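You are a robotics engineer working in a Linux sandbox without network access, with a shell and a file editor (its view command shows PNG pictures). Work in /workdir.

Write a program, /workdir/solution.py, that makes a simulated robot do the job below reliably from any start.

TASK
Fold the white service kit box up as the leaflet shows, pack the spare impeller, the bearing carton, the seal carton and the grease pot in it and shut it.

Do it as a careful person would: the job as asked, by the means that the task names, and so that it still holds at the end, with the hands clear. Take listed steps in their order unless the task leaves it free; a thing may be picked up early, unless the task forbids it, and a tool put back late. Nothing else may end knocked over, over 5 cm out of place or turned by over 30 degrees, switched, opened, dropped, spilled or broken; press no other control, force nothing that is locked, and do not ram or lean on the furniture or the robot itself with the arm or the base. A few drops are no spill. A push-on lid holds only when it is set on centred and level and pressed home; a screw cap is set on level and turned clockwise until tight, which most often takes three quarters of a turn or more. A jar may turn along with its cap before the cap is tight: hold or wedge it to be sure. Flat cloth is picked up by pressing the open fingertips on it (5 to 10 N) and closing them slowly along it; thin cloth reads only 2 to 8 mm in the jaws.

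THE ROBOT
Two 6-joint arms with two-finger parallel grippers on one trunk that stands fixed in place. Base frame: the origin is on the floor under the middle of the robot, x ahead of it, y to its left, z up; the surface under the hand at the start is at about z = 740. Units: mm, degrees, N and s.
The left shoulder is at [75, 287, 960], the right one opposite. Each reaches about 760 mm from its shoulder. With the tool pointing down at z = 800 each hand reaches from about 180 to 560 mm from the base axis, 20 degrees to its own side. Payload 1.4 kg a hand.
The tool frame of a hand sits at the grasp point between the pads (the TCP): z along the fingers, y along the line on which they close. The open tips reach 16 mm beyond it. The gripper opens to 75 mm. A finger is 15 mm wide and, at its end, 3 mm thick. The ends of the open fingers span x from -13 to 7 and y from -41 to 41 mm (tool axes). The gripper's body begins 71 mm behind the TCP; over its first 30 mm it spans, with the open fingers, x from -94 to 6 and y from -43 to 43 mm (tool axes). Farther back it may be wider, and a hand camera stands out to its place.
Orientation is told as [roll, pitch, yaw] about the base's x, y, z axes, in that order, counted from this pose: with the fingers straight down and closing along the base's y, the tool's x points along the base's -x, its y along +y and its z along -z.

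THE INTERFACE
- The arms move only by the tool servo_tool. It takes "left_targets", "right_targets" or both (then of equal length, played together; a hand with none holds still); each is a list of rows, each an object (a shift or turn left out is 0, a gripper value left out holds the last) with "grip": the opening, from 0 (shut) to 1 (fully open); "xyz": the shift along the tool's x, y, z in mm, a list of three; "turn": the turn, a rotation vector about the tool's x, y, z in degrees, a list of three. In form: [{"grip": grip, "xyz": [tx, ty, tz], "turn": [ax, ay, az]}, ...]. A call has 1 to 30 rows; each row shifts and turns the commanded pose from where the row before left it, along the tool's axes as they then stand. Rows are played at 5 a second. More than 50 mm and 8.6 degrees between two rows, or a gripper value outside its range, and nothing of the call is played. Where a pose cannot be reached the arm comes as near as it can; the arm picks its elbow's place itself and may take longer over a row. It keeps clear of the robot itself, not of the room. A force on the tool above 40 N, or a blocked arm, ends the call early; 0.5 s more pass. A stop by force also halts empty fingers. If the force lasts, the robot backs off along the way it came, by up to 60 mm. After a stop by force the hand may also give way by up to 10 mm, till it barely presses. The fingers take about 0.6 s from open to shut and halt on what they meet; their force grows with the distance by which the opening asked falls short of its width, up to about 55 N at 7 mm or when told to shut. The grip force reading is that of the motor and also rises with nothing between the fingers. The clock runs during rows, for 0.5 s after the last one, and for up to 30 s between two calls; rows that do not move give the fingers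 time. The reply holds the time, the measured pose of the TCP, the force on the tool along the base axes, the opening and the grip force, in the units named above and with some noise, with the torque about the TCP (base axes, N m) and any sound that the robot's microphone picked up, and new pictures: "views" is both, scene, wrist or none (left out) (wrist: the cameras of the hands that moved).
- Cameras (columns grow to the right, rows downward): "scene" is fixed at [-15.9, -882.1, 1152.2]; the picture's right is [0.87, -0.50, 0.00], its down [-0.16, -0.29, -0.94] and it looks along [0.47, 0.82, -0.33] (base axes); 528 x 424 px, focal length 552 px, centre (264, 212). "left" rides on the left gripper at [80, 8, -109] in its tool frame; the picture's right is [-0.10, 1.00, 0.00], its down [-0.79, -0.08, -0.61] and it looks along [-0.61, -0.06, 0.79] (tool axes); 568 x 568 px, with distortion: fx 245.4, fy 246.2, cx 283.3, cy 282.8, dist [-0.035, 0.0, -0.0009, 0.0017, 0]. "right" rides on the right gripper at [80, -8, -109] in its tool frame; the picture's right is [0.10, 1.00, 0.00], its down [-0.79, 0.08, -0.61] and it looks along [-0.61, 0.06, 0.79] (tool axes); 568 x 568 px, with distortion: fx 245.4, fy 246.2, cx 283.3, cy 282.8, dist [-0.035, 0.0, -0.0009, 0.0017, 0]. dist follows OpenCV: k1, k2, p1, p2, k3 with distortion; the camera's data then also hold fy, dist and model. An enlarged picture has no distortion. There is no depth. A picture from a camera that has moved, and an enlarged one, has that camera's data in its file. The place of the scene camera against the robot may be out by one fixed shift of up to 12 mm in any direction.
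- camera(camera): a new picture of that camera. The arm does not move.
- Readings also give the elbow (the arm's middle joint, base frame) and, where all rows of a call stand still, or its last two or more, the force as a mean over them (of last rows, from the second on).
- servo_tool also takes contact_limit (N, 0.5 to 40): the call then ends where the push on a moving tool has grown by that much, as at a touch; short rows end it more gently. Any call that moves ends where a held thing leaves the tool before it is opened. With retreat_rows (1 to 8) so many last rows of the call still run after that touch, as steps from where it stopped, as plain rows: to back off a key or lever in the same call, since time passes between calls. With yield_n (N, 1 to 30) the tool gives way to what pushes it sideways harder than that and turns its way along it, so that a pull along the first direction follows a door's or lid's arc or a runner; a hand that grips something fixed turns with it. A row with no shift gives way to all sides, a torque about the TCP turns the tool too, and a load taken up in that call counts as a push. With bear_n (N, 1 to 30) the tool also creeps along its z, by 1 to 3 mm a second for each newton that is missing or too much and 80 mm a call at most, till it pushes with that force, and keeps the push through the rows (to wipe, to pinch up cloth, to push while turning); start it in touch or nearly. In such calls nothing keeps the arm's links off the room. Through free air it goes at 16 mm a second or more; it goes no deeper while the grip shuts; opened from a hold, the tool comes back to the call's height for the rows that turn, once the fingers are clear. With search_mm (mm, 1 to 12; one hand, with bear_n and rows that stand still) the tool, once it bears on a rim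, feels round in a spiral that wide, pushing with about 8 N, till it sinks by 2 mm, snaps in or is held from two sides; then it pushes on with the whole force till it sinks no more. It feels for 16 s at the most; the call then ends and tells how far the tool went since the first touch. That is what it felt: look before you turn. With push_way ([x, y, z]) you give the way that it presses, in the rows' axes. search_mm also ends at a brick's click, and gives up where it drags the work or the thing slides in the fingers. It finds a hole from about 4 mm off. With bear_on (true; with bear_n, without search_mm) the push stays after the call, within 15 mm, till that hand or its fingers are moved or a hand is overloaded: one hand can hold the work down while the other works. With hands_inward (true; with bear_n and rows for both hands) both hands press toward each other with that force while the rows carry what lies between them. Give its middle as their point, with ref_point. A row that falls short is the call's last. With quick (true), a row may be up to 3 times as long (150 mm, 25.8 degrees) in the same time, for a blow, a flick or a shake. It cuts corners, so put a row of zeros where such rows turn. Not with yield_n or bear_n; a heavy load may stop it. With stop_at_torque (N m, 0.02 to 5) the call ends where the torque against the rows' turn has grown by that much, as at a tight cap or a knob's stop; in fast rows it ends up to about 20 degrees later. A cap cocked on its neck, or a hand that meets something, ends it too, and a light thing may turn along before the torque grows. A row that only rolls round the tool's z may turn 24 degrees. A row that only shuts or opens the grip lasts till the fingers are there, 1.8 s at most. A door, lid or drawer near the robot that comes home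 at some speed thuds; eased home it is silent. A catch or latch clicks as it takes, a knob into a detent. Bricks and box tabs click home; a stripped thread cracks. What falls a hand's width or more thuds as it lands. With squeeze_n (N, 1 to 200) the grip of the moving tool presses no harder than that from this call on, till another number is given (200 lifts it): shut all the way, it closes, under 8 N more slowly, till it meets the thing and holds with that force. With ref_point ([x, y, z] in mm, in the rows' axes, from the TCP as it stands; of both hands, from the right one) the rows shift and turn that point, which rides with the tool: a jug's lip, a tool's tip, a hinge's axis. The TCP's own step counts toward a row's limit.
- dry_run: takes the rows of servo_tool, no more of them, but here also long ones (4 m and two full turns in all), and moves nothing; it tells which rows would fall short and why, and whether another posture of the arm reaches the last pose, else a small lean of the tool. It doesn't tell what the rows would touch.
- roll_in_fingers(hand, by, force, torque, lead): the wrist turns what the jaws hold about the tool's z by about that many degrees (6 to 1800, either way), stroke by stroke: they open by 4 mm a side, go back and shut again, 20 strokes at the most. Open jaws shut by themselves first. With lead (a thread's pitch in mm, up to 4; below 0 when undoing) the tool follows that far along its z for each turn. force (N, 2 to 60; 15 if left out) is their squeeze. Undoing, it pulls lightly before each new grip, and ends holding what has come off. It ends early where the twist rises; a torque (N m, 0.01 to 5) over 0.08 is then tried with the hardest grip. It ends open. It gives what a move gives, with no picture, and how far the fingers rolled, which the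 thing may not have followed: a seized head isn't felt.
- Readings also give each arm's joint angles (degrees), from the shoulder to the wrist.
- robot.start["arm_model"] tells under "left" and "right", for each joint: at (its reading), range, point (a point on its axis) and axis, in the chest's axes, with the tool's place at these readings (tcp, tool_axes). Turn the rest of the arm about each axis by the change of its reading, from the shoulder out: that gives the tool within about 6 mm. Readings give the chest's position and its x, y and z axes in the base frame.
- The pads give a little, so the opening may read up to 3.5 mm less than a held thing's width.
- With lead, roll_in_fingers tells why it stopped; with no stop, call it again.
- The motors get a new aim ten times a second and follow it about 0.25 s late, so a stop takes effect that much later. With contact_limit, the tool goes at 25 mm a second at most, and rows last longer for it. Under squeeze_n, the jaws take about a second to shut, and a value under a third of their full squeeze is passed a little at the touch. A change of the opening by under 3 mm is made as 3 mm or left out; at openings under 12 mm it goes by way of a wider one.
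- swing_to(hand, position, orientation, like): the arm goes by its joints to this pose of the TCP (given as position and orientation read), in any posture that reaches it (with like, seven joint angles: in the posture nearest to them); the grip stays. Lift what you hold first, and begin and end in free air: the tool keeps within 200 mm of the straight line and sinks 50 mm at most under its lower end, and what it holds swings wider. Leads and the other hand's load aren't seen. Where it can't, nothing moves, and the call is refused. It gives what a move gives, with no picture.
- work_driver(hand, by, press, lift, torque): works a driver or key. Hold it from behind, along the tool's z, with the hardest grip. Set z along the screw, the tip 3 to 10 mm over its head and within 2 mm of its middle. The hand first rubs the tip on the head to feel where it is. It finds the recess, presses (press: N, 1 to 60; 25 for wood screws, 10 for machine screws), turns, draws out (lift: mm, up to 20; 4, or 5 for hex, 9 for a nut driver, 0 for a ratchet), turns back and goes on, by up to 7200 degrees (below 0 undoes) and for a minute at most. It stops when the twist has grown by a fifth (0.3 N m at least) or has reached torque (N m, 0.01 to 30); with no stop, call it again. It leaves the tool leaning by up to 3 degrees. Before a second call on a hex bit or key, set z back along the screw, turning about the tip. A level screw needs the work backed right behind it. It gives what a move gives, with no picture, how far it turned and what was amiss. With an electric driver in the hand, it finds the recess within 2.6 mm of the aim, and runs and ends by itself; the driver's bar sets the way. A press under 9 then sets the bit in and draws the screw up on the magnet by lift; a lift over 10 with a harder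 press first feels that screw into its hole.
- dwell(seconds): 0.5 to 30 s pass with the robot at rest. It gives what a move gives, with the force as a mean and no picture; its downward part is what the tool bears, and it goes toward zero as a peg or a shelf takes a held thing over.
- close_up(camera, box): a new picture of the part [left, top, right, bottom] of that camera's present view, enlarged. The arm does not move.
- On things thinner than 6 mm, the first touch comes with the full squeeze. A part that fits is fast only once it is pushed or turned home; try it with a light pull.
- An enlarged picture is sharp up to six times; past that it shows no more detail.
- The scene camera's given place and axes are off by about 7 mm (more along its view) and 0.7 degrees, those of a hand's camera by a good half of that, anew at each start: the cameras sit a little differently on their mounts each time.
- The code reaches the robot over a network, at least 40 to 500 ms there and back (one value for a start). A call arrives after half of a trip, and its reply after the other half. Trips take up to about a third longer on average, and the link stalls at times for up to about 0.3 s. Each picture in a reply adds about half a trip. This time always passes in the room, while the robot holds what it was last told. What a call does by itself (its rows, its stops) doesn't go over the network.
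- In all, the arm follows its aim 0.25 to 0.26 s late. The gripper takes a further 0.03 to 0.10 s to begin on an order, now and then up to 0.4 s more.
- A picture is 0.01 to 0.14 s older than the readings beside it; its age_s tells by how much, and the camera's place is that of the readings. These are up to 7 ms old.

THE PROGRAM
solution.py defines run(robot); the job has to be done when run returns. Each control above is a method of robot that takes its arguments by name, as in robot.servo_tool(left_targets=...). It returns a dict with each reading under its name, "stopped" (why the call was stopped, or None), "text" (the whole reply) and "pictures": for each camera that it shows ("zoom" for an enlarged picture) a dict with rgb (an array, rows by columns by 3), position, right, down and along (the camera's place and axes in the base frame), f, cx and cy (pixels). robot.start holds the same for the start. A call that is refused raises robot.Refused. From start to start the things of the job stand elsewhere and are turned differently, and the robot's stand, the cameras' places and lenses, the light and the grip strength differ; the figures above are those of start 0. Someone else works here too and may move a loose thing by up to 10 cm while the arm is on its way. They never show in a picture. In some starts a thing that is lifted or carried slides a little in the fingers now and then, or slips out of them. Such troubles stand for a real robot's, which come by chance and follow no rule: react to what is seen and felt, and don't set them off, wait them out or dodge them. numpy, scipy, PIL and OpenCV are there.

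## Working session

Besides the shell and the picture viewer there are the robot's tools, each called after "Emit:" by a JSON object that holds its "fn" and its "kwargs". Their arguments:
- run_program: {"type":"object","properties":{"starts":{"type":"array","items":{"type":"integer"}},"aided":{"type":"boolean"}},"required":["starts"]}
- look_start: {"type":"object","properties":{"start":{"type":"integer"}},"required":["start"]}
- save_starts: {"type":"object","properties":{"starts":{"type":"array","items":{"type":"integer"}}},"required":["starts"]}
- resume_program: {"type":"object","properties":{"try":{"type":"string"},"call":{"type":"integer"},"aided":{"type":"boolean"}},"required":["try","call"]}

Start 0 reads:
time: 0.0
left_position: [253.7, 97.0, 1005.1]
left_orientation: [-0.6, 0.2, -0.8]
left_wrist_force: [0.7, -0.4, 0.3]
left_ft_torque: [0.04, -0.02, 0.04]
left_gripper_width: 75.1
left_finger_force: 0.0
left_joint angles: [40.2, 8.9, 0.0, 89.3, 81.6, 89.4, 39.4]
left_elbow: [107.1, 261.0, 1221.0]
right_position: [378.9, -255.6, 949.8]
right_orientation: [-0.9, -0.1, 0.5]
right_wrist_force: [0.7, -1.5, 0.0]
right_ft_torque: [0.01, -0.01, 0.03]
right_gripper_width: 75.1
right_finger_force: 0.1
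right_joint angles: [7.5, 20.9, 0.0, 86.7, 72.4, 90.9, 6.9]
right_elbow: [172.9, -285.2, 1206.9]
chest position: [-0.1, -0.0, 960.1]
chest axes: [[1.0, -0.0004, 0.0], [0.0004, 1.0, 0.0], [0.0, 0.0, 1.0]]
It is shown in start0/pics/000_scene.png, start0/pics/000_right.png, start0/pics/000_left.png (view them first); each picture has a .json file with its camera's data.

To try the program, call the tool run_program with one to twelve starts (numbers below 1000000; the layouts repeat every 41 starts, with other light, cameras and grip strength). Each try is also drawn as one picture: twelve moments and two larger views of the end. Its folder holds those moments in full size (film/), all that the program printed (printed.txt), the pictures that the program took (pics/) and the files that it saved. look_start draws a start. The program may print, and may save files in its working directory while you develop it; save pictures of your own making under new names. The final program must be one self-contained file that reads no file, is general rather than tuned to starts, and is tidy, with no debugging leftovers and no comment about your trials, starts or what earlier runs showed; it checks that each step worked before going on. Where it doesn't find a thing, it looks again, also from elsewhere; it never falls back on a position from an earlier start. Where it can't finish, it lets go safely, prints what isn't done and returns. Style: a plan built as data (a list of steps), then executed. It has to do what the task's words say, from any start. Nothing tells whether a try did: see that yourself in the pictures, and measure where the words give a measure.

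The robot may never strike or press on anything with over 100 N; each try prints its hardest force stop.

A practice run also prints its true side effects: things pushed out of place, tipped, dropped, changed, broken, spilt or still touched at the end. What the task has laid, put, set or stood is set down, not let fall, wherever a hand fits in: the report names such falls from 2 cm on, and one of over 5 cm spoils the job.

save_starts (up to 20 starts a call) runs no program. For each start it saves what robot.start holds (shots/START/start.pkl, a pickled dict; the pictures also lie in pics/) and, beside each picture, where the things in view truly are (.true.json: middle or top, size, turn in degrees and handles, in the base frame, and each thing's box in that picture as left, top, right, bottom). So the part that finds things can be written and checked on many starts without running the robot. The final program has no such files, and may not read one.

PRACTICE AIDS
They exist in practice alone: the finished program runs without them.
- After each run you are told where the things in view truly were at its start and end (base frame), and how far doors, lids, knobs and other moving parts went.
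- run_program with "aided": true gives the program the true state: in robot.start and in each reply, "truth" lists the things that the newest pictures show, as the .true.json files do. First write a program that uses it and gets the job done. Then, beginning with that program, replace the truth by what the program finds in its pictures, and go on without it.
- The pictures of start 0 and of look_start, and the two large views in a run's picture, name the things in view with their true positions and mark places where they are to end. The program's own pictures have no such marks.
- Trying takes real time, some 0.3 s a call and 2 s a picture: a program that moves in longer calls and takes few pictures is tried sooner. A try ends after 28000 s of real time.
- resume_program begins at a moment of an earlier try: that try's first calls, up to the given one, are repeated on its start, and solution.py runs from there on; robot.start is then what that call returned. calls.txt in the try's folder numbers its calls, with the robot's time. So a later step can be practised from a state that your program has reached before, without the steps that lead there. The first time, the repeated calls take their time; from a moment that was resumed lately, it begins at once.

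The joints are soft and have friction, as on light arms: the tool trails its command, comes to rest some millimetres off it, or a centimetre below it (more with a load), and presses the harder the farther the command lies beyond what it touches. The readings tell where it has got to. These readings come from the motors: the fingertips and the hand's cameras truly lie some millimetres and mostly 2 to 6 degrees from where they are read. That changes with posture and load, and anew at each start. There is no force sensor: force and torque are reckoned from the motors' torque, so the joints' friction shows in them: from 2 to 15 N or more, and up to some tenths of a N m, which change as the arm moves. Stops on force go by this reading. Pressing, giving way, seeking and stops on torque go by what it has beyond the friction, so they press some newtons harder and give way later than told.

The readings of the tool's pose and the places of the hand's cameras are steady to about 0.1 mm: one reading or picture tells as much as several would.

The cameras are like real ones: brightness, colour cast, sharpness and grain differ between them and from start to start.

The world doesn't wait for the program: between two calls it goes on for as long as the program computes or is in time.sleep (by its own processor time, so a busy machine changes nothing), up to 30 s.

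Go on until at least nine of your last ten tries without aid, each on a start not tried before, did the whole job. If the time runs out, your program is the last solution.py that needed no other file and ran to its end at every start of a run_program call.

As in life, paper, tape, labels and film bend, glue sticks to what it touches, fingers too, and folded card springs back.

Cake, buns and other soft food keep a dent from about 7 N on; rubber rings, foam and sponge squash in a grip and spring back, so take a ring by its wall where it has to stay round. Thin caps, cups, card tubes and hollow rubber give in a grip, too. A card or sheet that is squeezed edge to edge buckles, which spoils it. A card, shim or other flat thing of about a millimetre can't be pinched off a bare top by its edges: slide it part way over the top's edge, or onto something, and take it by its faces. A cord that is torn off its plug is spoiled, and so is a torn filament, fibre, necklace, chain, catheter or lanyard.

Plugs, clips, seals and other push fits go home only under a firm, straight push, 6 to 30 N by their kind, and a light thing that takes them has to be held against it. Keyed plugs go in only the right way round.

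```bash
cd /workdir; ls -laR . | head -50; cat start0/pics/*.json; nproc; free -g; python3 -V
```

```text
.:
total 16
drwxr-xr-x  4 agent agent 4096 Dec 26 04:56 .
drwxr-xr-x 22 root  root  4096 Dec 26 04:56 ..
drwxr-xr-x  2 agent agent 4096 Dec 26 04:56 pics
drwxr-xr-x  3 agent agent 4096 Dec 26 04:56 start0

./pics:
total 8
drwxr-xr-x 2 agent agent 4096 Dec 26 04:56 .
drwxr-xr-x 4 agent agent 4096 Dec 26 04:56 ..

./start0:
total 12
drwxr-xr-x 3 agent agent 4096 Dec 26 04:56 .
drwxr-xr-x 4 agent agent 4096 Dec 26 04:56 ..
drwxr-xr-x 2 agent agent 4096 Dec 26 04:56 pics

./start0/pics:
total 1156
drwxr-xr-x 2 agent agent   4096 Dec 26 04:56 .
drwxr-xr-x 3 agent agent   4096 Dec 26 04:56 ..
-rw-r--r-- 1 agent agent    271 Jan  1  1970 000_left.json
-rw-r--r-- 1 agent agent 399382 Jan  1  1970 000_left.png
-rw-r--r-- 1 agent agent    270 Jan  1  1970 000_right.json
-rw-r--r-- 1 agent agent 399072 Jan  1  1970 000_right.png
-rw-r--r-- 1 agent agent    196 Jan  1  1970 000_scene.json
-rw-r--r-- 1 agent agent 359715 Jan  1  1970 000_scene.png
{"position": [174.0, 107.2, 1115.8], "right": [0.1131, 0.9935, -0.012], "down": [0.7877, -0.0823, 0.6105], "along": [0.6055, -0.0785, -0.792], "f": 245.4, "cx": 283.3, "cy": 282.8, "fy": 246.2, "dist": [-0.035, 0.0, -0.0009, 0.0017, 0], "model": "radial", "age_s": 0.103}{"position": [299.9, -262.1, 1059.4], "right": [-0.1046, 0.9943, -0.0167], "down": [0.7846, 0.0928, 0.6129], "along": [0.611, 0.051, -0.7899], "f": 245.4, "cx": 283.3, "cy": 282.8, "fy": 246.2, "dist": [-0.035, 0.0, -0.0009, 0.0017, 0], "model": "radial", "age_s": 0.09}{"position": [-15.9, -882.1, 1152.2], "right": [0.8681, -0.4963, 0.0], "down": [-0.1641, -0.287, -0.9438], "along": [0.4684, 0.8193, -0.3306], "f": 552.1, "cx": 264.0, "cy": 212.0, "age_s": 0.094}2
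               total        used        free      shared  buff/cache   available
Mem:               3           0           3           0           0           3
Swap:              0           0           0
Python 3.13.15
```

View /workdir/start0/pics/000_scene.png

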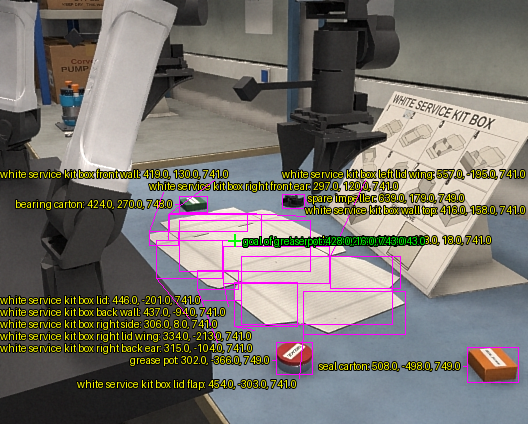

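View /workdir/start0/pics/000_right.png

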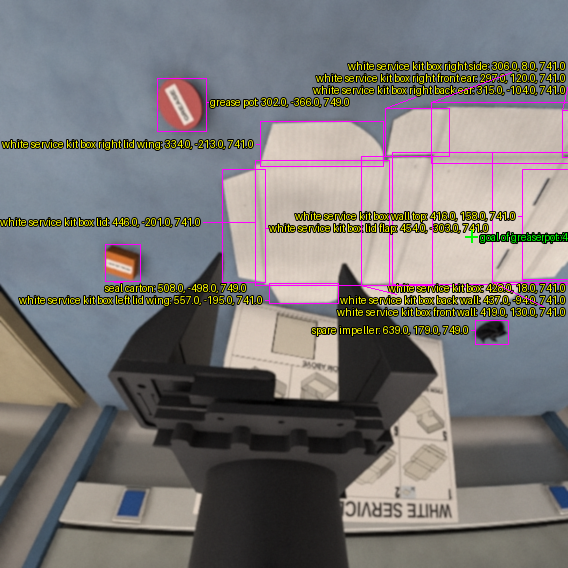

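View /workdir/start0/pics/000_left.png

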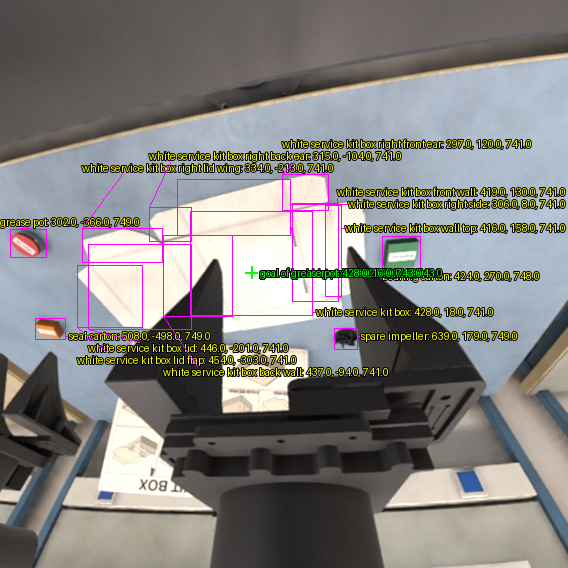

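Emit:
{"fn": "save_starts", "kwargs": {"starts": [0,1,2,3,4,5,6,7,8,9,10,11,12,13,14,15,16,17,18,19]}}

```text
shots/0: start.pkl, pics/000_scene.true.json, pics/000_right.true.json, pics/000_left.true.json
shots/1: start.pkl, pics/000_scene.true.json, pics/000_right.true.json, pics/000_left.true.json
shots/2: start.pkl, pics/000_scene.true.json, pics/000_right.true.json, pics/000_left.true.json
shots/3: start.pkl, pics/000_scene.true.json, pics/000_right.true.json, pics/000_left.true.json
shots/4: start.pkl, pics/000_scene.true.json, pics/000_right.true.json, pics/000_left.true.json
shots/5: start.pkl, pics/000_scene.true.json, pics/000_right.true.json, pics/000_left.true.json
shots/6: start.pkl, pics/000_scene.true.json, pics/000_right.true.json, pics/000_left.true.json
shots/7: start.pkl, pics/000_scene.true.json, pics/000_right.true.json, pics/000_left.true.json
shots/8: start.pkl, pics/000_scene.true.json, pics/000_right.true.json, pics/000_left.true.json
shots/9: start.pkl, pics/000_scene.true.json, pics/000_right.true.json, pics/000_left.true.json
shots/10: start.pkl, pics/000_scene.true.json, pics/000_right.true.json, pics/000_left.true.json
shots/11: start.pkl, pics/000_scene.true.json, pics/000_right.true.json, pics/000_left.true.json
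shots/12: start.pkl, pics/000_scene.true.json, pics/000_right.true.json, pics/000_left.true.json
shots/13: start.pkl, pics/000_scene.true.json, pics/000_right.true.json, pics/000_left.true.json
shots/14: start.pkl, pics/000_scene.true.json, pics/000_right.true.json, pics/000_left.true.json
shots/15: start.pkl, pics/000_scene.true.json, pics/000_right.true.json, pics/000_left.true.json
shots/16: start.pkl, pics/000_scene.true.json, pics/000_right.true.json, pics/000_left.true.json
shots/17: start.pkl, pics/000_scene.true.json, pics/000_right.true.json, pics/000_left.true.json
shots/18: start.pkl, pics/000_scene.true.json, pics/000_right.true.json, pics/000_left.true.json
shots/19: start.pkl, pics/000_scene.true.json, pics/000_right.true.json, pics/000_left.true.json
```

Emit:
{"fn": "save_starts", "kwargs": {"starts": [20,21,22,23,24,25,26,27,28,29,30,31,32,33,34,35,36,37,38,39]}}

```text
shots/20: start.pkl, pics/000_scene.true.json, pics/000_right.true.json, pics/000_left.true.json
shots/21: start.pkl, pics/000_scene.true.json, pics/000_right.true.json, pics/000_left.true.json
shots/22: start.pkl, pics/000_scene.true.json, pics/000_right.true.json, pics/000_left.true.json
shots/23: start.pkl, pics/000_scene.true.json, pics/000_right.true.json, pics/000_left.true.json
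shots/24: start.pkl, pics/000_scene.true.json, pics/000_right.true.json, pics/000_left.true.json
shots/25: start.pkl, pics/000_scene.true.json, pics/000_right.true.json, pics/000_left.true.json
shots/26: start.pkl, pics/000_scene.true.json, pics/000_right.true.json, pics/000_left.true.json
shots/27: start.pkl, pics/000_scene.true.json, pics/000_right.true.json, pics/000_left.true.json
shots/28: start.pkl, pics/000_scene.true.json, pics/000_right.true.json, pics/000_left.true.json
shots/29: start.pkl, pics/000_scene.true.json, pics/000_right.true.json, pics/000_left.true.json
shots/30: start.pkl, pics/000_scene.true.json, pics/000_right.true.json, pics/000_left.true.json
shots/31: start.pkl, pics/000_scene.true.json, pics/000_right.true.json, pics/000_left.true.json
shots/32: start.pkl, pics/000_scene.true.json, pics/000_right.true.json, pics/000_left.true.json
shots/33: start.pkl, pics/000_scene.true.json, pics/000_right.true.json, pics/000_left.true.json
shots/34: start.pkl, pics/000_scene.true.json, pics/000_right.true.json, pics/000_left.true.json
shots/35: start.pkl, pics/000_scene.true.json, pics/000_right.true.json, pics/000_left.true.json
shots/36: start.pkl, pics/000_scene.true.json, pics/000_right.true.json, pics/000_left.true.json
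shots/37: start.pkl, pics/000_scene.true.json, pics/000_right.true.json, pics/000_left.true.json
shots/38: start.pkl, pics/000_scene.true.json, pics/000_right.true.json, pics/000_left.true.json
shots/39: start.pkl, pics/000_scene.true.json, pics/000_right.true.json, pics/000_left.true.json
```

```bash
cd /workdir; ls shots/0 shots/0/pics; cat shots/0/pics/000_left.true.json; echo; python3 -c "
import pickle,pprint
s=pickle.load(open('shots/0/start.pkl','rb'))
for k,v in s.items():
    if k=='pictures':
        for c,p in v.items(): print(c,{a:(b if a!='rgb' else b.shape) for a,b in p.items()})
    else: print(k); pprint.pprint(v,width=200)
"; pip list 2>/dev/null
```

```text
shots/0:
pics
start.pkl

shots/0/pics:
000_left.json
000_left.png
000_left.true.json
000_right.json
000_right.png
000_right.true.json
000_scene.json
000_scene.png
000_scene.true.json
{"time_s": 0.0, "things": [{"name": "white service kit box", "centre": [428.0, 18.0, 741.0], "size": [193.0, 173.0, 3.0], "yaw": -175.0, "tilt": 0, "foot_top_z": [740.0, 743.0], "box": [190, 211, 312, 315]}, {"name": "spare impeller", "centre": [639.0, 179.0, 749.0], "size": [54.0, 54.0, 18.0], "yaw": 109.0, "tilt": 0, "foot_top_z": [740.0, 758.0], "box": [334, 328, 357, 349]}, {"name": "white service kit box inside", "top": [428.0, 16.0, 743.0], "size": [166.0, 136.0], "yaw": -175.0}, {"name": "bearing carton", "centre": [424.0, 270.0, 748.0], "size": [50.0, 50.0, 17.0], "yaw": -92.0, "tilt": 0, "foot_top_z": [740.0, 757.0], "box": [382, 236, 420, 270]}, {"name": "seal carton", "centre": [508.0, -498.0, 749.0], "size": [42.0, 42.0, 19.0], "yaw": -111.0, "tilt": 0, "foot_top_z": [740.0, 759.0], "box": [35, 318, 65, 339]}, {"name": "grease pot", "centre": [302.0, -366.0, 749.0], "size": [45.0, 45.0, 18.0], "yaw": -155.0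, "tilt": 0, "foot_top_z": [740.0, 758.0], "box": [10, 229, 46, 257]}, {"name": "white service kit box right lid wing", "centre": [334.0, -213.0, 741.0], "handles": [[320.0, -226.0, 741.0]], "moves": "turns", "axis": [-0.08, 1.0, 0.0], "pivot": [354.0, -208.0, 741.0], "now": 0.0, "shut_open": [90.0, 0.0], "box": [82, 228, 162, 262]}, {"name": "white service kit box lid", "centre": [446.0, -201.0, 741.0], "moves": "turns", "axis": [-1.0, -0.08, 0.0], "pivot": [439.0, -119.0, 741.0], "now": 0.0, "shut_open": [90.0, 0.0], "box": [88, 244, 191, 329]}, {"name": "white service kit box lid flap", "centre": [454.0, -303.0, 741.0], "handles": [[455.0, -317.0, 741.0]], "moves": "turns", "axis": [-1.0, -0.08, 0.0], "pivot": [452.0, -282.0, 741.0], "now": 0.0, "shut_open": [90.0, 0.0], "box": [77, 265, 142, 327]}, {"name": "white service kit box right back ear", "centre": [315.0, -104.0, 741.0], "handles": [[321.0, -125.0, 741.0]], "moves": "turns", "axis": [-1.0, -0.08, 0.0], "pivot": [312.0, -75.0, 741.0], "now": 0.0, "shut_open": [90.0, 0.0], "box": [149, 207, 191, 241]}, {"name": "white service kit box right front ear", "centre": [297.0, 120.0, 741.0], "handles": [[299.0, 143.0, 741.0]], "moves": "turns", "axis": [1.0, 0.08, 0.0], "pivot": [299.0, 91.0, 741.0], "now": -0.0, "shut_open": [90.0, 0.0], "box": [282, 174, 328, 210]}, {"name": "white service kit box back wall", "centre": [437.0, -94.0, 741.0], "moves": "turns", "axis": [-1.0, -0.08, 0.0], "pivot": [435.0, -69.0, 741.0], "now": -0.0, "shut_open": [90.0, 0.0], "box": [163, 235, 232, 316]}, {"name": "white service kit box right side", "centre": [306.0, 8.0, 741.0], "moves": "turns", "axis": [-0.08, 1.0, 0.0], "pivot": [332.0, 10.0, 741.0], "now": 0.0, "shut_open": [90.0, 0.0], "box": [177, 179, 290, 235]}, {"name": "white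 service kit box left lid wing", "centre": [557.0, -195.0, 741.0], "handles": [[573.0, -206.0, 741.0]], "moves": "turns", "axis": [0.08, -1.0, 0.0], "pivot": [537.0, -194.0, 741.0], "now": 0.0, "shut_open": [90.0, 0.0]}, {"name": "white service kit box front wall", "centre": [419.0, 130.0, 741.0], "moves": "turns", "axis": [1.0, 0.08, 0.0], "pivot": [421.0, 104.0, 741.0], "now": -0.0, "shut_open": [90.0, 0.0], "box": [292, 203, 338, 301]}, {"name": "white service kit box wall top", "centre": [416.0, 158.0, 741.0], "moves": "turns", "axis": [1.0, 0.08, 0.0], "pivot": [417.0, 155.0, 741.0], "now": -0.0, "shut_open": [90.0, 0.0], "box": [325, 205, 341, 296]}]}
stopped
None
text
('time: 0.0\n'
 'left_position: [253.7, 97.0, 1005.1]\n'
 'left_orientation: [-0.6, 0.2, -0.8]\n'
 'left_wrist_force: [0.7, -0.4, 0.3]\n'
 'left_ft_torque: [0.04, -0.02, 0.04]\n'
 'left_gripper_width: 75.1\n'
 'left_finger_force: 0.0\n'
 'left_joint angles: [40.2, 8.9, 0.0, 89.3, 81.6, 89.4, 39.4]\n'
 'left_elbow: [107.1, 261.0, 1221.0]\n'
 'right_position: [378.9, -255.6, 949.8]\n'
 'right_orientation: [-0.9, -0.1, 0.5]\n'
 'right_wrist_force: [0.7, -1.5, 0.0]\n'
 'right_ft_torque: [0.01, -0.01, 0.03]\n'
 'right_gripper_width: 75.1\n'
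 'right_finger_force: 0.1\n'
 'right_joint angles: [7.5, 20.9, 0.0, 86.7, 72.4, 90.9, 6.9]\n'
 'right_elbow: [172.9, -285.2, 1206.9]\n'
 'chest position: [-0.1, -0.0, 960.1]\n'
 'chest axes: [[1.0, -0.0004, 0.0], [0.0004, 1.0, 0.0], [0.0, 0.0, 1.0]]')
time
0.0
left_position
[253.7, 97.0, 1005.1]
left_orientation
[-0.6, 0.2, -0.8]
left_wrist_force
[0.7, -0.4, 0.3]
left_ft_torque
[0.04, -0.02, 0.04]
left_gripper_width
75.1
left_finger_force
0.0
left_joint angles
[40.2, 8.9, 0.0, 89.3, 81.6, 89.4, 39.4]
left_elbow
[107.1, 261.0, 1221.0]
right_position
[378.9, -255.6, 949.8]
right_orientation
[-0.9, -0.1, 0.5]
right_wrist_force
[0.7, -1.5, 0.0]
right_ft_torque
[0.01, -0.01, 0.03]
right_gripper_width
75.1
right_finger_force
0.1
right_joint angles
[7.5, 20.9, 0.0, 86.7, 72.4, 90.9, 6.9]
right_elbow
[172.9, -285.2, 1206.9]
chest position
[-0.1, -0.0, 960.1]
chest axes
[[1.0, -0.0004, 0.0], [0.0004, 1.0, 0.0], [0.0, 0.0, 1.0]]
scene {'position': array([ -15.9, -882.1, 1152.2]), 'right': array([ 0.8681, -0.4963,  0.    ]), 'down': array([-0.1641, -0.287 , -0.9438]), 'along': array([ 0.4684,  0.8193, -0.3306]), 'f': 552.1, 'cx': 264.0, 'cy': 212.0, 'age_s': 0.094, 'rgb': (424, 528, 3)}
right {'position': array([ 299.9, -262.1, 1059.4]), 'right': array([-0.1046,  0.9943, -0.0167]), 'down': array([0.7846, 0.0928, 0.6129]), 'along': array([ 0.611 ,  0.051 , -0.7899]), 'f': 245.4, 'cx': 283.3, 'cy': 282.8, 'fy': 246.2, 'dist': array([-0.035 ,  0.    , -0.0009,  0.0017,  0.    ]), 'model': 'radial', 'age_s': 0.09, 'rgb': (568, 568, 3)}
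left {'position': array([ 174. ,  107.2, 1115.8]), 'right': array([ 0.1131,  0.9935, -0.012 ]), 'down': array([ 0.7877, -0.0823,  0.6105]), 'along': array([ 0.6055, -0.0785, -0.792 ]), 'f': 245.4, 'cx': 283.3, 'cy': 282.8, 'fy': 246.2, 'dist': array([-0.035 ,  0.    , -0.0009,  0.0017,  0.    ]), 'model': 'radial', 'age_s': 0.103, 'rgb': (568, 568, 3)}
arm_model
{'left': {'at': [40.24, 8.91, 0.0, 89.31, 81.56, 89.41, 39.44],
          'axis': [[0.0, 0.0, -1.0], [0.646, 0.7633, 0.0], [0.0, 0.0, 0.0], [0.646, 0.7633, 0.0], [0.646, 0.7633, 0.0], [0.7633, -0.646, 0.0039], [0.0037, 0.0104, 0.9999]],
          'point': [[60.0, 300.0, -40.9], [75.3, 287.1, 0.0], [75.3, 287.1, 0.0], [106.4, 260.7, 260.8], [298.1, 98.5, 285.2], [328.5, 72.8, 211.4], [298.2, 97.9, 175.9]],
          'range': [[-148.0, 173.0], [-88.0, 118.0], [0.0, 0.0], [2.0, 175.0], [-88.0, 88.0], [2.0, 178.0], [-118.0, 118.0]],
          'slides': [False, False, False, False, False, False, False],
          'tcp': [253.7, 97.2, 45.1],
          'tool_axes': [[-0.9999, 0.014, 0.0035], [0.0139, 0.9998, -0.0105], [-0.0037, -0.0104, -0.9999]]},
 'right': {'at': [7.46, 20.86, 0.0, 86.69, 72.44, 90.89, 6.93],
           'axis': [[0.0, 0.0, 1.0], [-0.1298, 0.9915, 0.0], [0.0, 0.0, 0.0], [-0.1298, 0.9915, 0.0], [-0.1298, 0.9915, 0.0], [-0.9915, -0.1298, -0.0003], [0.0023, -0.0154, -0.9999]],
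           'point': [[60.0, -300.0, -40.9], [79.8, -297.4, 0.0], [79.8, -297.4, 0.0], [173.0, -285.2, 246.7], [422.6, -252.5, 230.0], [461.8, -247.4, 156.0], [422.7, -253.1, 120.7]],
           'range': [[-148.0, 173.0], [-88.0, 118.0], [0.0, 0.0], [2.0, 175.0], [-88.0, 88.0], [2.0, 178.0], [-118.0, 118.0]],
           'slides': [False, False, False, False, False, False, False],
           'tcp': [379.0, -255.5, -10.3],
           'tool_axes': [[-1.0, -0.0092, -0.0021], [-0.0091, 0.9998, -0.0155], [0.0023, -0.0154, -0.9999]]}}
```

```bash
cd /workdir; mkdir -p view; python3 -c "
import pickle,json,numpy as np
from PIL import Image
for i in range(40):
    th={}
    for c in ['scene','left','right']:
        for t in json.load(open(f'shots/{i}/pics/000_{c}.true.json'))['things']:
            th.setdefault(t['name'],t)
    s=pickle.load(open(f'shots/{i}/start.pkl','rb'))
    b=th.get('white service kit box')
    print(i,b and (b['centre'],b['size'],b['yaw']), th.get('white service kit box inside',{}).get('size'), s['left_position'],s['right_position'],s['chest position'])
    for n,t in th.items():
        if not n.startswith('white'): print('     ',n,t.get('centre'),t.get('size'),t.get('yaw'))
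"; python3 -c "
import importlib.metadata as m
print([ (d.metadata['Name'],d.version) for d in m.distributions()])"; which gcc g++ cc
```

```text
0 ([428.0, 18.0, 741.0], [193.0, 173.0, 3.0], -175.0) [166.0, 136.0] [253.7, 97.0, 1005.1] [378.9, -255.6, 949.8] [-0.1, -0.0, 960.1]
      spare impeller [639.0, 179.0, 749.0] [54.0, 54.0, 18.0] 109.0
      bearing carton [424.0, 270.0, 748.0] [50.0, 50.0, 17.0] -92.0
      seal carton [508.0, -498.0, 749.0] [42.0, 42.0, 19.0] -111.0
      grease pot [302.0, -366.0, 749.0] [45.0, 45.0, 18.0] -155.0
1 ([303.0, 37.0, 741.0], [193.0, 173.0, 3.0], 160.0) [166.0, 136.0] [370.2, 208.3, 950.6] [310.1, -117.5, 951.4] [0.1, 0.0, 960.1]
      spare impeller [312.0, 327.0, 749.0] [54.0, 54.0, 18.0] 17.0
      bearing carton [402.0, 371.0, 748.0] [50.0, 50.0, 17.0] 163.0
      seal carton [394.0, -254.0, 749.0] [42.0, 42.0, 19.0] -134.0
      grease pot [491.0, -368.0, 749.0] [45.0, 45.0, 18.0] -115.0
2 ([347.0, -36.0, 741.0], [193.0, 173.0, 3.0], -4.0) [166.0, 136.0] [311.3, 113.4, 951.6] [318.1, -534.6, 952.5] [-0.0, 0.0, 960.0]
      spare impeller [278.0, 384.0, 749.0] [54.0, 54.0, 18.0] 178.0
      bearing carton [529.0, 403.0, 748.0] [50.0, 50.0, 17.0] 71.0
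      seal carton [370.0, -483.0, 749.0] [42.0, 42.0, 19.0] 127.0
      grease pot [576.0, -304.0, 749.0] [45.0, 45.0, 18.0] -108.0
3 ([457.0, 82.0, 741.0], [193.0, 173.0, 3.0], 128.0) [166.0, 136.0] [302.3, 255.0, 988.9] [362.7, -466.1, 950.1] [0.0, 0.1, 960.0]
      spare impeller [501.0, 423.0, 749.0] [54.0, 54.0, 18.0] -58.0
      bearing carton [406.0, 441.0, 748.0] [50.0, 50.0, 17.0] 98.0
      seal carton [560.0, -317.0, 749.0] [42.0, 42.0, 19.0] -85.0
      grease pot [629.0, -109.0, 749.0] [45.0, 45.0, 18.0] -165.0
4 ([507.0, 15.0, 741.0], [193.0, 173.0, 3.0], -21.0) [166.0, 136.0] [338.4, 202.9, 951.0] [314.3, -104.9, 951.4] [0.1, -0.1, 959.9]
      spare impeller [630.0, 474.0, 749.0] [54.0, 54.0, 18.0] -54.0
      bearing carton [444.0, 457.0, 748.0] [50.0, 50.0, 17.0] -119.0
      seal carton [395.0, -246.0, 749.0] [42.0, 42.0, 19.0] 52.0
      grease pot [479.0, -410.0, 749.0] [45.0, 45.0, 18.0] 37.0
5 ([434.0, -55.0, 741.0], [193.0, 173.0, 3.0], -179.0) [166.0, 136.0] [318.0, 97.8, 973.9] [324.8, -224.2, 1010.4] [0.0, 0.0, 959.8]
      spare impeller [476.0, 215.0, 749.0] [54.0, 54.0, 18.0] -116.0
      bearing carton [301.0, 314.0, 748.0] [50.0, 50.0, 17.0] -122.0
      seal carton [235.0, -425.0, 749.0] [42.0, 42.0, 19.0] -24.0
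      grease pot [529.0, -462.0, 749.0] [45.0, 45.0, 18.0] -80.0
6 ([405.0, 146.0, 741.0], [193.0, 173.0, 3.0], 161.0) [166.0, 136.0] [306.9, 242.6, 951.8] [267.1, -41.5, 951.0] [0.0, 0.1, 960.0]
      spare impeller [472.0, 438.0, 749.0] [54.0, 54.0, 18.0] -32.0
      bearing carton [663.0, 285.0, 748.0] [50.0, 50.0, 17.0] 91.0
      seal carton [286.0, -243.0, 749.0] [42.0, 42.0, 19.0] 90.0
      grease pot [435.0, -305.0, 749.0] [45.0, 45.0, 18.0] 11.0
7 ([400.0, 70.0, 741.0], [193.0, 173.0, 3.0], -151.0) [166.0, 136.0] [327.2, 518.9, 949.4] [358.0, -164.7, 949.9] [0.0, -0.1, 959.9]
      spare impeller [371.0, 379.0, 749.0] [54.0, 54.0, 18.0] -92.0
      bearing carton [685.0, 239.0, 748.0] [50.0, 50.0, 17.0] 65.0
      seal carton [596.0, -380.0, 749.0] [42.0, 42.0, 19.0] -174.0
      grease pot [580.0, -478.0, 749.0] [45.0, 45.0, 18.0] -51.0
8 ([479.0, 188.0, 741.0], [193.0, 173.0, 3.0], -178.0) [166.0, 136.0] [364.2, 284.8, 949.6] [270.6, -28.9, 949.8] [0.1, -0.2, 960.0]
      spare impeller [293.0, 406.0, 749.0] [54.0, 54.0, 18.0] -26.0
      bearing carton [635.0, 452.0, 748.0] [50.0, 50.0, 17.0] 75.0
      seal carton [363.0, -293.0, 749.0] [42.0, 42.0, 19.0] 83.0
      grease pot [584.0, -229.0, 749.0] [45.0, 45.0, 18.0] -80.0
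9 ([279.0, 80.0, 741.0], [193.0, 173.0, 3.0], 161.0) [166.0, 136.0] [378.3, 196.0, 950.6] [264.1, -61.0, 1003.2] [-0.2, -0.0, 959.8]
      spare impeller [522.0, 451.0, 749.0] [54.0, 54.0, 18.0] 126.0
      bearing carton [294.0, 429.0, 748.0] [50.0, 50.0, 17.0] 76.0
      seal carton [505.0, -390.0, 749.0] [42.0, 42.0, 19.0] -115.0
      grease pot [458.0, -271.0, 749.0] [45.0, 45.0, 18.0] -111.0
10 ([537.0, 98.0, 741.0], [193.0, 173.0, 3.0], -170.0) [166.0, 136.0] [342.2, 198.1, 949.3] [263.2, -60.8, 975.6] [-0.1, -0.1, 960.1]
      spare impeller [498.0, 389.0, 749.0] [54.0, 54.0, 18.0] -104.0
      bearing carton [607.0, 359.0, 748.0] [50.0, 50.0, 17.0] 131.0
      seal carton [410.0, -272.0, 749.0] [42.0, 42.0, 19.0] 172.0
      grease pot [481.0, -371.0, 749.0] [45.0, 45.0, 18.0] -26.0
11 ([368.0, -59.0, 741.0], [193.0, 173.0, 3.0], 167.0) [166.0, 136.0] [369.4, 454.3, 949.8] [328.8, -217.2, 972.0] [0.0, 0.1, 960.0]
      spare impeller [573.0, 204.0, 749.0] [54.0, 54.0, 18.0] -109.0
      bearing carton [398.0, 228.0, 748.0] [50.0, 50.0, 17.0] 168.0
      seal carton [252.0, -504.0, 749.0] [42.0, 42.0, 19.0] -125.0
      grease pot [454.0, -420.0, 749.0] [45.0, 45.0, 18.0] -11.0
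12 ([493.0, 14.0, 741.0], [193.0, 173.0, 3.0], 175.0) [166.0, 136.0] [310.5, 129.2, 1004.0] [265.3, -458.9, 1012.7] [-0.2, 0.1, 959.9]
      spare impeller [663.0, 334.0, 749.0] [54.0, 54.0, 18.0] -111.0
      bearing carton [490.0, 362.0, 748.0] [50.0, 50.0, 17.0] 89.0
      seal carton [587.0, -373.0, 749.0] [42.0, 42.0, 19.0] 68.0
      grease pot [706.0, -292.0, 749.0] [45.0, 45.0, 18.0] -3.0
13 ([442.0, -117.0, 741.0], [193.0, 173.0, 3.0], 173.0) [166.0, 136.0] [318.4, 93.1, 972.9] [319.7, -233.3, 1023.4] [0.2, 0.1, 959.9]
      spare impeller [489.0, 325.0, 749.0] [54.0, 54.0, 18.0] -179.0
      bearing carton [645.0, 295.0, 748.0] [50.0, 50.0, 17.0] -127.0
      seal carton [534.0, -567.0, 749.0] [42.0, 42.0, 19.0] 35.0
      grease pot [685.0, -310.0, 749.0] [45.0, 45.0, 18.0] -161.0
14 ([460.0, 13.0, 741.0], [193.0, 173.0, 3.0], -169.0) [166.0, 136.0] [261.0, 459.4, 985.7] [301.3, -140.6, 995.1] [0.1, 0.1, 960.0]
      spare impeller [481.0, 412.0, 749.0] [54.0, 54.0, 18.0] -16.0
      bearing carton [620.0, 283.0, 748.0] [50.0, 50.0, 17.0] -97.0
      seal carton [593.0, -372.0, 749.0] [42.0, 42.0, 19.0] 50.0
      grease pot [341.0, -362.0, 749.0] [45.0, 45.0, 18.0] 20.0
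15 ([496.0, 25.0, 741.0], [193.0, 173.0, 3.0], 146.0) [166.0, 136.0] [291.0, 561.3, 950.4] [352.4, -481.3, 950.1] [-0.1, -0.1, 960.0]
      spare impeller [652.0, 462.0, 749.0] [54.0, 54.0, 18.0] -2.0
      bearing carton [376.0, 387.0, 748.0] [50.0, 50.0, 17.0] -82.0
      seal carton [672.0, -128.0, 749.0] [42.0, 42.0, 19.0] 15.0
      grease pot [551.0, -245.0, 749.0] [45.0, 45.0, 18.0] -65.0
16 ([463.0, 70.0, 741.0], [193.0, 173.0, 3.0], -169.0) [166.0, 136.0] [329.5, 220.1, 979.4] [353.3, -484.9, 950.0] [0.0, 0.1, 960.0]
      spare impeller [576.0, 346.0, 749.0] [54.0, 54.0, 18.0] 127.0
      bearing carton [442.0, 455.0, 748.0] [50.0, 50.0, 17.0] 38.0
      seal carton [660.0, -323.0, 749.0] [42.0, 42.0, 19.0] 91.0
      grease pot [690.0, -157.0, 749.0] [45.0, 45.0, 18.0] 4.0
17 ([495.0, 155.0, 741.0], [193.0, 173.0, 3.0], 165.0) [166.0, 136.0] [311.1, 244.4, 1023.2] [320.4, -84.5, 950.8] [-0.1, -0.0, 959.9]
      spare impeller [669.0, 476.0, 749.0] [54.0, 54.0, 18.0] -169.0
      bearing carton [459.0, 466.0, 748.0] [50.0, 50.0, 17.0] 136.0
      seal carton [783.0, -175.0, 749.0] [42.0, 42.0, 19.0] -128.0
      grease pot [405.0, -334.0, 749.0] [45.0, 45.0, 18.0] 105.0
18 ([482.0, 8.0, 741.0], [193.0, 173.0, 3.0], -179.0) [166.0, 136.0] [350.4, 484.8, 952.1] [287.6, -169.1, 1019.3] [-0.0, -0.0, 960.2]
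      spare impeller [295.0, 215.0, 749.0] [54.0, 54.0, 18.0] 144.0
      bearing carton [502.0, 305.0, 748.0] [50.0, 50.0, 17.0] -162.0
      seal carton [605.0, -459.0, 749.0] [42.0, 42.0, 19.0] -13.0
      grease pot [475.0, -528.0, 749.0] [45.0, 45.0, 18.0] -150.0
19 ([507.0, 74.0, 741.0], [193.0, 173.0, 3.0], -171.0) [166.0, 136.0] [316.6, 531.4, 951.0] [332.2, -514.3, 951.4] [-0.1, -0.0, 960.0]
      spare impeller [546.0, 373.0, 749.0] [54.0, 54.0, 18.0] -80.0
      bearing carton [683.0, 306.0, 748.0] [50.0, 50.0, 17.0] 131.0
      seal carton [603.0, -396.0, 749.0] [42.0, 42.0, 19.0] 13.0
      grease pot [607.0, -314.0, 749.0] [45.0, 45.0, 18.0] 91.0
20 ([311.0, -22.0, 741.0], [193.0, 173.0, 3.0], -177.0) [166.0, 136.0] [321.6, 75.6, 951.0] [374.1, -264.4, 949.7] [0.2, -0.0, 960.1]
      spare impeller [272.0, 350.0, 749.0] [54.0, 54.0, 18.0] -12.0
      bearing carton [393.0, 259.0, 748.0] [50.0, 50.0, 17.0] 96.0
      seal carton [593.0, -341.0, 749.0] [42.0, 42.0, 19.0] -1.0
      grease pot [295.0, -496.0, 749.0] [45.0, 45.0, 18.0] -10.0
21 ([455.0, 115.0, 741.0], [193.0, 173.0, 3.0], 178.0) [166.0, 136.0] [341.2, 200.8, 950.3] [322.5, -85.2, 951.0] [0.2, 0.1, 959.9]
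      spare impeller [594.0, 342.0, 749.0] [54.0, 54.0, 18.0] 128.0
      bearing carton [411.0, 358.0, 748.0] [50.0, 50.0, 17.0] -7.0
      seal carton [414.0, -418.0, 749.0] [42.0, 42.0, 19.0] 1.0
      grease pot [430.0, -341.0, 749.0] [45.0, 45.0, 18.0] -14.0
22 ([435.0, 94.0, 741.0], [193.0, 173.0, 3.0], 147.0) [166.0, 136.0] [331.3, 218.9, 978.5] [322.4, -76.1, 951.1] [-0.0, -0.3, 960.1]
      spare impeller [540.0, 331.0, 749.0] [54.0, 54.0, 18.0] -57.0
      bearing carton [343.0, 387.0, 748.0] [50.0, 50.0, 17.0] -159.0
      seal carton [440.0, -268.0, 749.0] [42.0, 42.0, 19.0] -94.0
      grease pot [606.0, -367.0, 749.0] [45.0, 45.0, 18.0] 10.0
23 ([520.0, 30.0, 741.0], [193.0, 173.0, 3.0], 4.0) [166.0, 136.0] [239.1, 495.7, 1015.0] [285.0, -430.6, 1005.7] [-0.1, 0.1, 960.0]
      spare impeller [552.0, 481.0, 749.0] [54.0, 54.0, 18.0] -40.0
      bearing carton [453.0, 406.0, 748.0] [50.0, 50.0, 17.0] 2.0
      seal carton [585.0, -280.0, 749.0] [42.0, 42.0, 19.0] 177.0
      grease pot [369.0, -182.0, 749.0] [45.0, 45.0, 18.0] -167.0
24 ([445.0, 14.0, 741.0], [193.0, 173.0, 3.0], -165.0) [166.0, 136.0] [323.5, 74.5, 951.8] [302.4, -548.8, 952.4] [0.1, 0.0, 960.1]
      spare impeller [597.0, 208.0, 749.0] [54.0, 54.0, 18.0] 19.0
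      bearing carton [431.0, 265.0, 748.0] [50.0, 50.0, 17.0] 164.0
      seal carton [671.0, -366.0, 749.0] [42.0, 42.0, 19.0] -98.0
      grease pot [669.0, -517.0, 749.0] [45.0, 45.0, 18.0] -104.0
25 ([447.0, -72.0, 741.0], [193.0, 173.0, 3.0], 179.0) [166.0, 136.0] [261.2, 73.1, 981.3] [347.9, -260.2, 950.2] [0.1, -0.1, 960.3]
      spare impeller [555.0, 248.0, 749.0] [54.0, 54.0, 18.0] 90.0
      bearing carton [430.0, 305.0, 748.0] [50.0, 50.0, 17.0] -69.0
      seal carton [478.0, -496.0, 749.0] [42.0, 42.0, 19.0] 46.0
      grease pot [676.0, -432.0, 749.0] [45.0, 45.0, 18.0] -48.0
26 ([460.0, 41.0, 741.0], [193.0, 173.0, 3.0], 174.0) [166.0, 136.0] [282.5, 177.5, 1013.8] [338.9, -504.7, 949.6] [0.0, -0.1, 960.2]
      spare impeller [427.0, 385.0, 749.0] [54.0, 54.0, 18.0] -167.0
      bearing carton [259.0, 420.0, 748.0] [50.0, 50.0, 17.0] -179.0
      seal carton [663.0, -337.0, 749.0] [42.0, 42.0, 19.0] 12.0
      grease pot [389.0, -386.0, 749.0] [45.0, 45.0, 18.0] -75.0
27 ([363.0, -40.0, 741.0], [193.0, 173.0, 3.0], 149.0) [166.0, 136.0] [317.2, 95.4, 952.0] [337.1, -205.6, 973.5] [-0.0, -0.1, 959.9]
      spare impeller [333.0, 351.0, 749.0] [54.0, 54.0, 18.0] 171.0
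      bearing carton [326.0, 264.0, 748.0] [50.0, 50.0, 17.0] -76.0
      seal carton [560.0, -447.0, 749.0] [42.0, 42.0, 19.0] -130.0
      grease pot [546.0, -217.0, 749.0] [45.0, 45.0, 18.0] 90.0
28 ([422.0, -38.0, 741.0], [193.0, 173.0, 3.0], 176.0) [166.0, 136.0] [322.5, 90.5, 949.7] [291.0, -163.6, 1013.4] [0.0, -0.3, 959.9]
      spare impeller [314.0, 265.0, 749.0] [54.0, 54.0, 18.0] -85.0
      bearing carton [458.0, 341.0, 748.0] [50.0, 50.0, 17.0] 89.0
      seal carton [446.0, -508.0, 749.0] [42.0, 42.0, 19.0] -98.0
      grease pot [649.0, -327.0, 749.0] [45.0, 45.0, 18.0] 96.0
29 ([434.0, 29.0, 741.0], [193.0, 173.0, 3.0], 15.0) [166.0, 136.0] [286.8, 170.4, 989.5] [315.1, -101.8, 951.5] [0.1, 0.0, 960.1]
      spare impeller [613.0, 423.0, 749.0] [54.0, 54.0, 18.0] 30.0
      bearing carton [308.0, 416.0, 748.0] [50.0, 50.0, 17.0] -77.0
      seal carton [618.0, -248.0, 749.0] [42.0, 42.0, 19.0] 130.0
      grease pot [429.0, -305.0, 749.0] [45.0, 45.0, 18.0] -33.0
30 ([425.0, -117.0, 741.0], [193.0, 173.0, 3.0], 5.0) [166.0, 136.0] [359.2, 480.3, 952.7] [288.0, -567.0, 953.5] [-0.2, -0.1, 959.9]
      spare impeller [514.0, 319.0, 749.0] [54.0, 54.0, 18.0] 44.0
      bearing carton [613.0, 284.0, 748.0] [50.0, 50.0, 17.0] 80.0
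      seal carton [614.0, -419.0, 749.0] [42.0, 42.0, 19.0] -77.0
      grease pot [506.0, -391.0, 749.0] [45.0, 45.0, 18.0] -65.0
31 ([380.0, -19.0, 741.0], [193.0, 173.0, 3.0], 160.0) [166.0, 136.0] [319.1, 92.9, 950.0] [351.8, -177.2, 949.5] [0.0, -0.1, 960.1]
      spare impeller [527.0, 243.0, 749.0] [54.0, 54.0, 18.0] -166.0
      bearing carton [339.0, 342.0, 748.0] [50.0, 50.0, 17.0] 18.0
      seal carton [533.0, -446.0, 749.0] [42.0, 42.0, 19.0] -28.0
      grease pot [450.0, -475.0, 749.0] [45.0, 45.0, 18.0] -116.0
32 ([359.0, -86.0, 741.0], [193.0, 173.0, 3.0], 10.0) [166.0, 136.0] [324.2, 82.7, 951.6] [286.2, -170.8, 1013.2] [-0.0, 0.1, 960.0]
      spare impeller [505.0, 233.0, 749.0] [54.0, 54.0, 18.0] 146.0
      bearing carton [475.0, 395.0, 748.0] [50.0, 50.0, 17.0] 79.0
      seal carton [357.0, -470.0, 749.0] [42.0, 42.0, 19.0] 140.0
      grease pot [283.0, -484.0, 749.0] [45.0, 45.0, 18.0] -81.0
33 ([507.0, 124.0, 741.0], [193.0, 173.0, 3.0], 161.0) [166.0, 136.0] [343.5, 199.4, 949.5] [318.1, -93.4, 950.5] [0.2, -0.2, 960.0]
      spare impeller [503.0, 443.0, 749.0] [54.0, 54.0, 18.0] -123.0
      bearing carton [322.0, 339.0, 748.0] [50.0, 50.0, 17.0] -59.0
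      seal carton [513.0, -251.0, 749.0] [42.0, 42.0, 19.0] 147.0
      grease pot [479.0, -430.0, 749.0] [45.0, 45.0, 18.0] 46.0
34 ([416.0, 52.0, 741.0], [193.0, 173.0, 3.0], 143.0) [166.0, 136.0] [354.3, 177.2, 950.9] [307.9, -128.6, 1001.5] [-0.1, 0.1, 960.0]
      spare impeller [481.0, 323.0, 749.0] [54.0, 54.0, 18.0] -33.0
      bearing carton [214.0, 363.0, 748.0] [50.0, 50.0, 17.0] -23.0
      seal carton [358.0, -358.0, 749.0] [42.0, 42.0, 19.0] 157.0
      grease pot [567.0, -391.0, 749.0] [45.0, 45.0, 18.0] 20.0
35 ([405.0, 153.0, 741.0], [193.0, 173.0, 3.0], 142.0) [166.0, 136.0] [254.1, 588.9, 949.3] [268.9, -29.1, 950.1] [0.0, -0.1, 960.1]
      spare impeller [560.0, 427.0, 749.0] [54.0, 54.0, 18.0] -67.0
      bearing carton [447.0, 399.0, 748.0] [50.0, 50.0, 17.0] 102.0
      seal carton [352.0, -220.0, 749.0] [42.0, 42.0, 19.0] -28.0
      grease pot [513.0, -141.0, 749.0] [45.0, 45.0, 18.0] -132.0
36 ([502.0, -59.0, 741.0], [193.0, 173.0, 3.0], 149.0) [166.0, 136.0] [326.4, 78.5, 949.0] [286.3, -563.4, 951.8] [-0.1, 0.2, 960.1]
      spare impeller [641.0, 172.0, 749.0] [54.0, 54.0, 18.0] 21.0
      bearing carton [461.0, 240.0, 748.0] [50.0, 50.0, 17.0] -109.0
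      seal carton [645.0, -524.0, 749.0] [42.0, 42.0, 19.0] 139.0
      grease pot [663.0, -317.0, 749.0] [45.0, 45.0, 18.0] 87.0
37 ([316.0, 30.0, 741.0], [193.0, 173.0, 3.0], -170.0) [166.0, 136.0] [304.8, 131.2, 950.4] [355.5, -168.9, 949.7] [-0.2, 0.0, 960.1]
      spare impeller [550.0, 205.0, 749.0] [54.0, 54.0, 18.0] -5.0
      bearing carton [312.0, 330.0, 748.0] [50.0, 50.0, 17.0] -105.0
      seal carton [378.0, -448.0, 749.0] [42.0, 42.0, 19.0] 116.0
      grease pot [247.0, -363.0, 749.0] [45.0, 45.0, 18.0] 135.0
38 ([391.0, -161.0, 741.0], [193.0, 173.0, 3.0], -11.0) [166.0, 136.0] [264.0, 60.1, 999.2] [255.5, -590.6, 951.0] [0.1, 0.1, 960.0]
      spare impeller [382.0, 307.0, 749.0] [54.0, 54.0, 18.0] -11.0
      bearing carton [282.0, 250.0, 748.0] [50.0, 50.0, 17.0] 175.0
      seal carton [412.0, -440.0, 749.0] [42.0, 42.0, 19.0] 104.0
      grease pot [544.0, -425.0, 749.0] [45.0, 45.0, 18.0] 136.0
39 ([362.0, 41.0, 741.0], [193.0, 173.0, 3.0], 175.0) [166.0, 136.0] [321.8, 97.4, 949.7] [360.0, -158.2, 950.3] [0.0, 0.0, 960.1]
      spare impeller [386.0, 339.0, 749.0] [54.0, 54.0, 18.0] 108.0
      bearing carton [623.0, 296.0, 748.0] [50.0, 50.0, 17.0] -7.0
      seal carton [351.0, -364.0, 749.0] [42.0, 42.0, 19.0] -164.0
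      grease pot [486.0, -484.0, 749.0] [45.0, 45.0, 18.0] 64.0
[('opencv-python-headless', '4.12.0.88'), ('PyOpenGL', '3.1.10'), ('scipy', '1.16.1'), ('pillow', '12.3.0'), ('fsspec', '2024.12.0'), ('numpy', '2.3.5'), ('absl-py', '2.2.2'), ('glfw', '2.10.0'), ('mujoco', '3.10.0'), ('etils', '1.12.0'), ('typing_extensions', '4.15.0'), ('importlib_resources', '6.4.4'), ('zipp', '3.21.0')]which: no gcc in (/usr/local/sbin:/usr/local/bin:/usr/sbin:/usr/bin:/sbin:/bin)
which: no g++ in (/usr/local/sbin:/usr/local/bin:/usr/sbin:/usr/bin:/sbin:/bin)
which: no cc in (/usr/local/sbin:/usr/local/bin:/usr/sbin:/usr/bin:/sbin:/bin)
```

```bash
cd /workdir; python3 -c "
import pickle,json,numpy as np
from PIL import Image
for k in range(2):
  W=Image.new('RGB',(528*4,424*3))
  for j in range(12):
    i=k*12+j
    s=pickle.load(open(f'shots/{i}/start.pkl','rb'))
    W.paste(Image.fromarray(s['pictures']['scene']['rgb']),(528*(j%4),424*(j//4)))
  W.save(f'view/scenes{k}.png')
"
```

```text
(no output)
```

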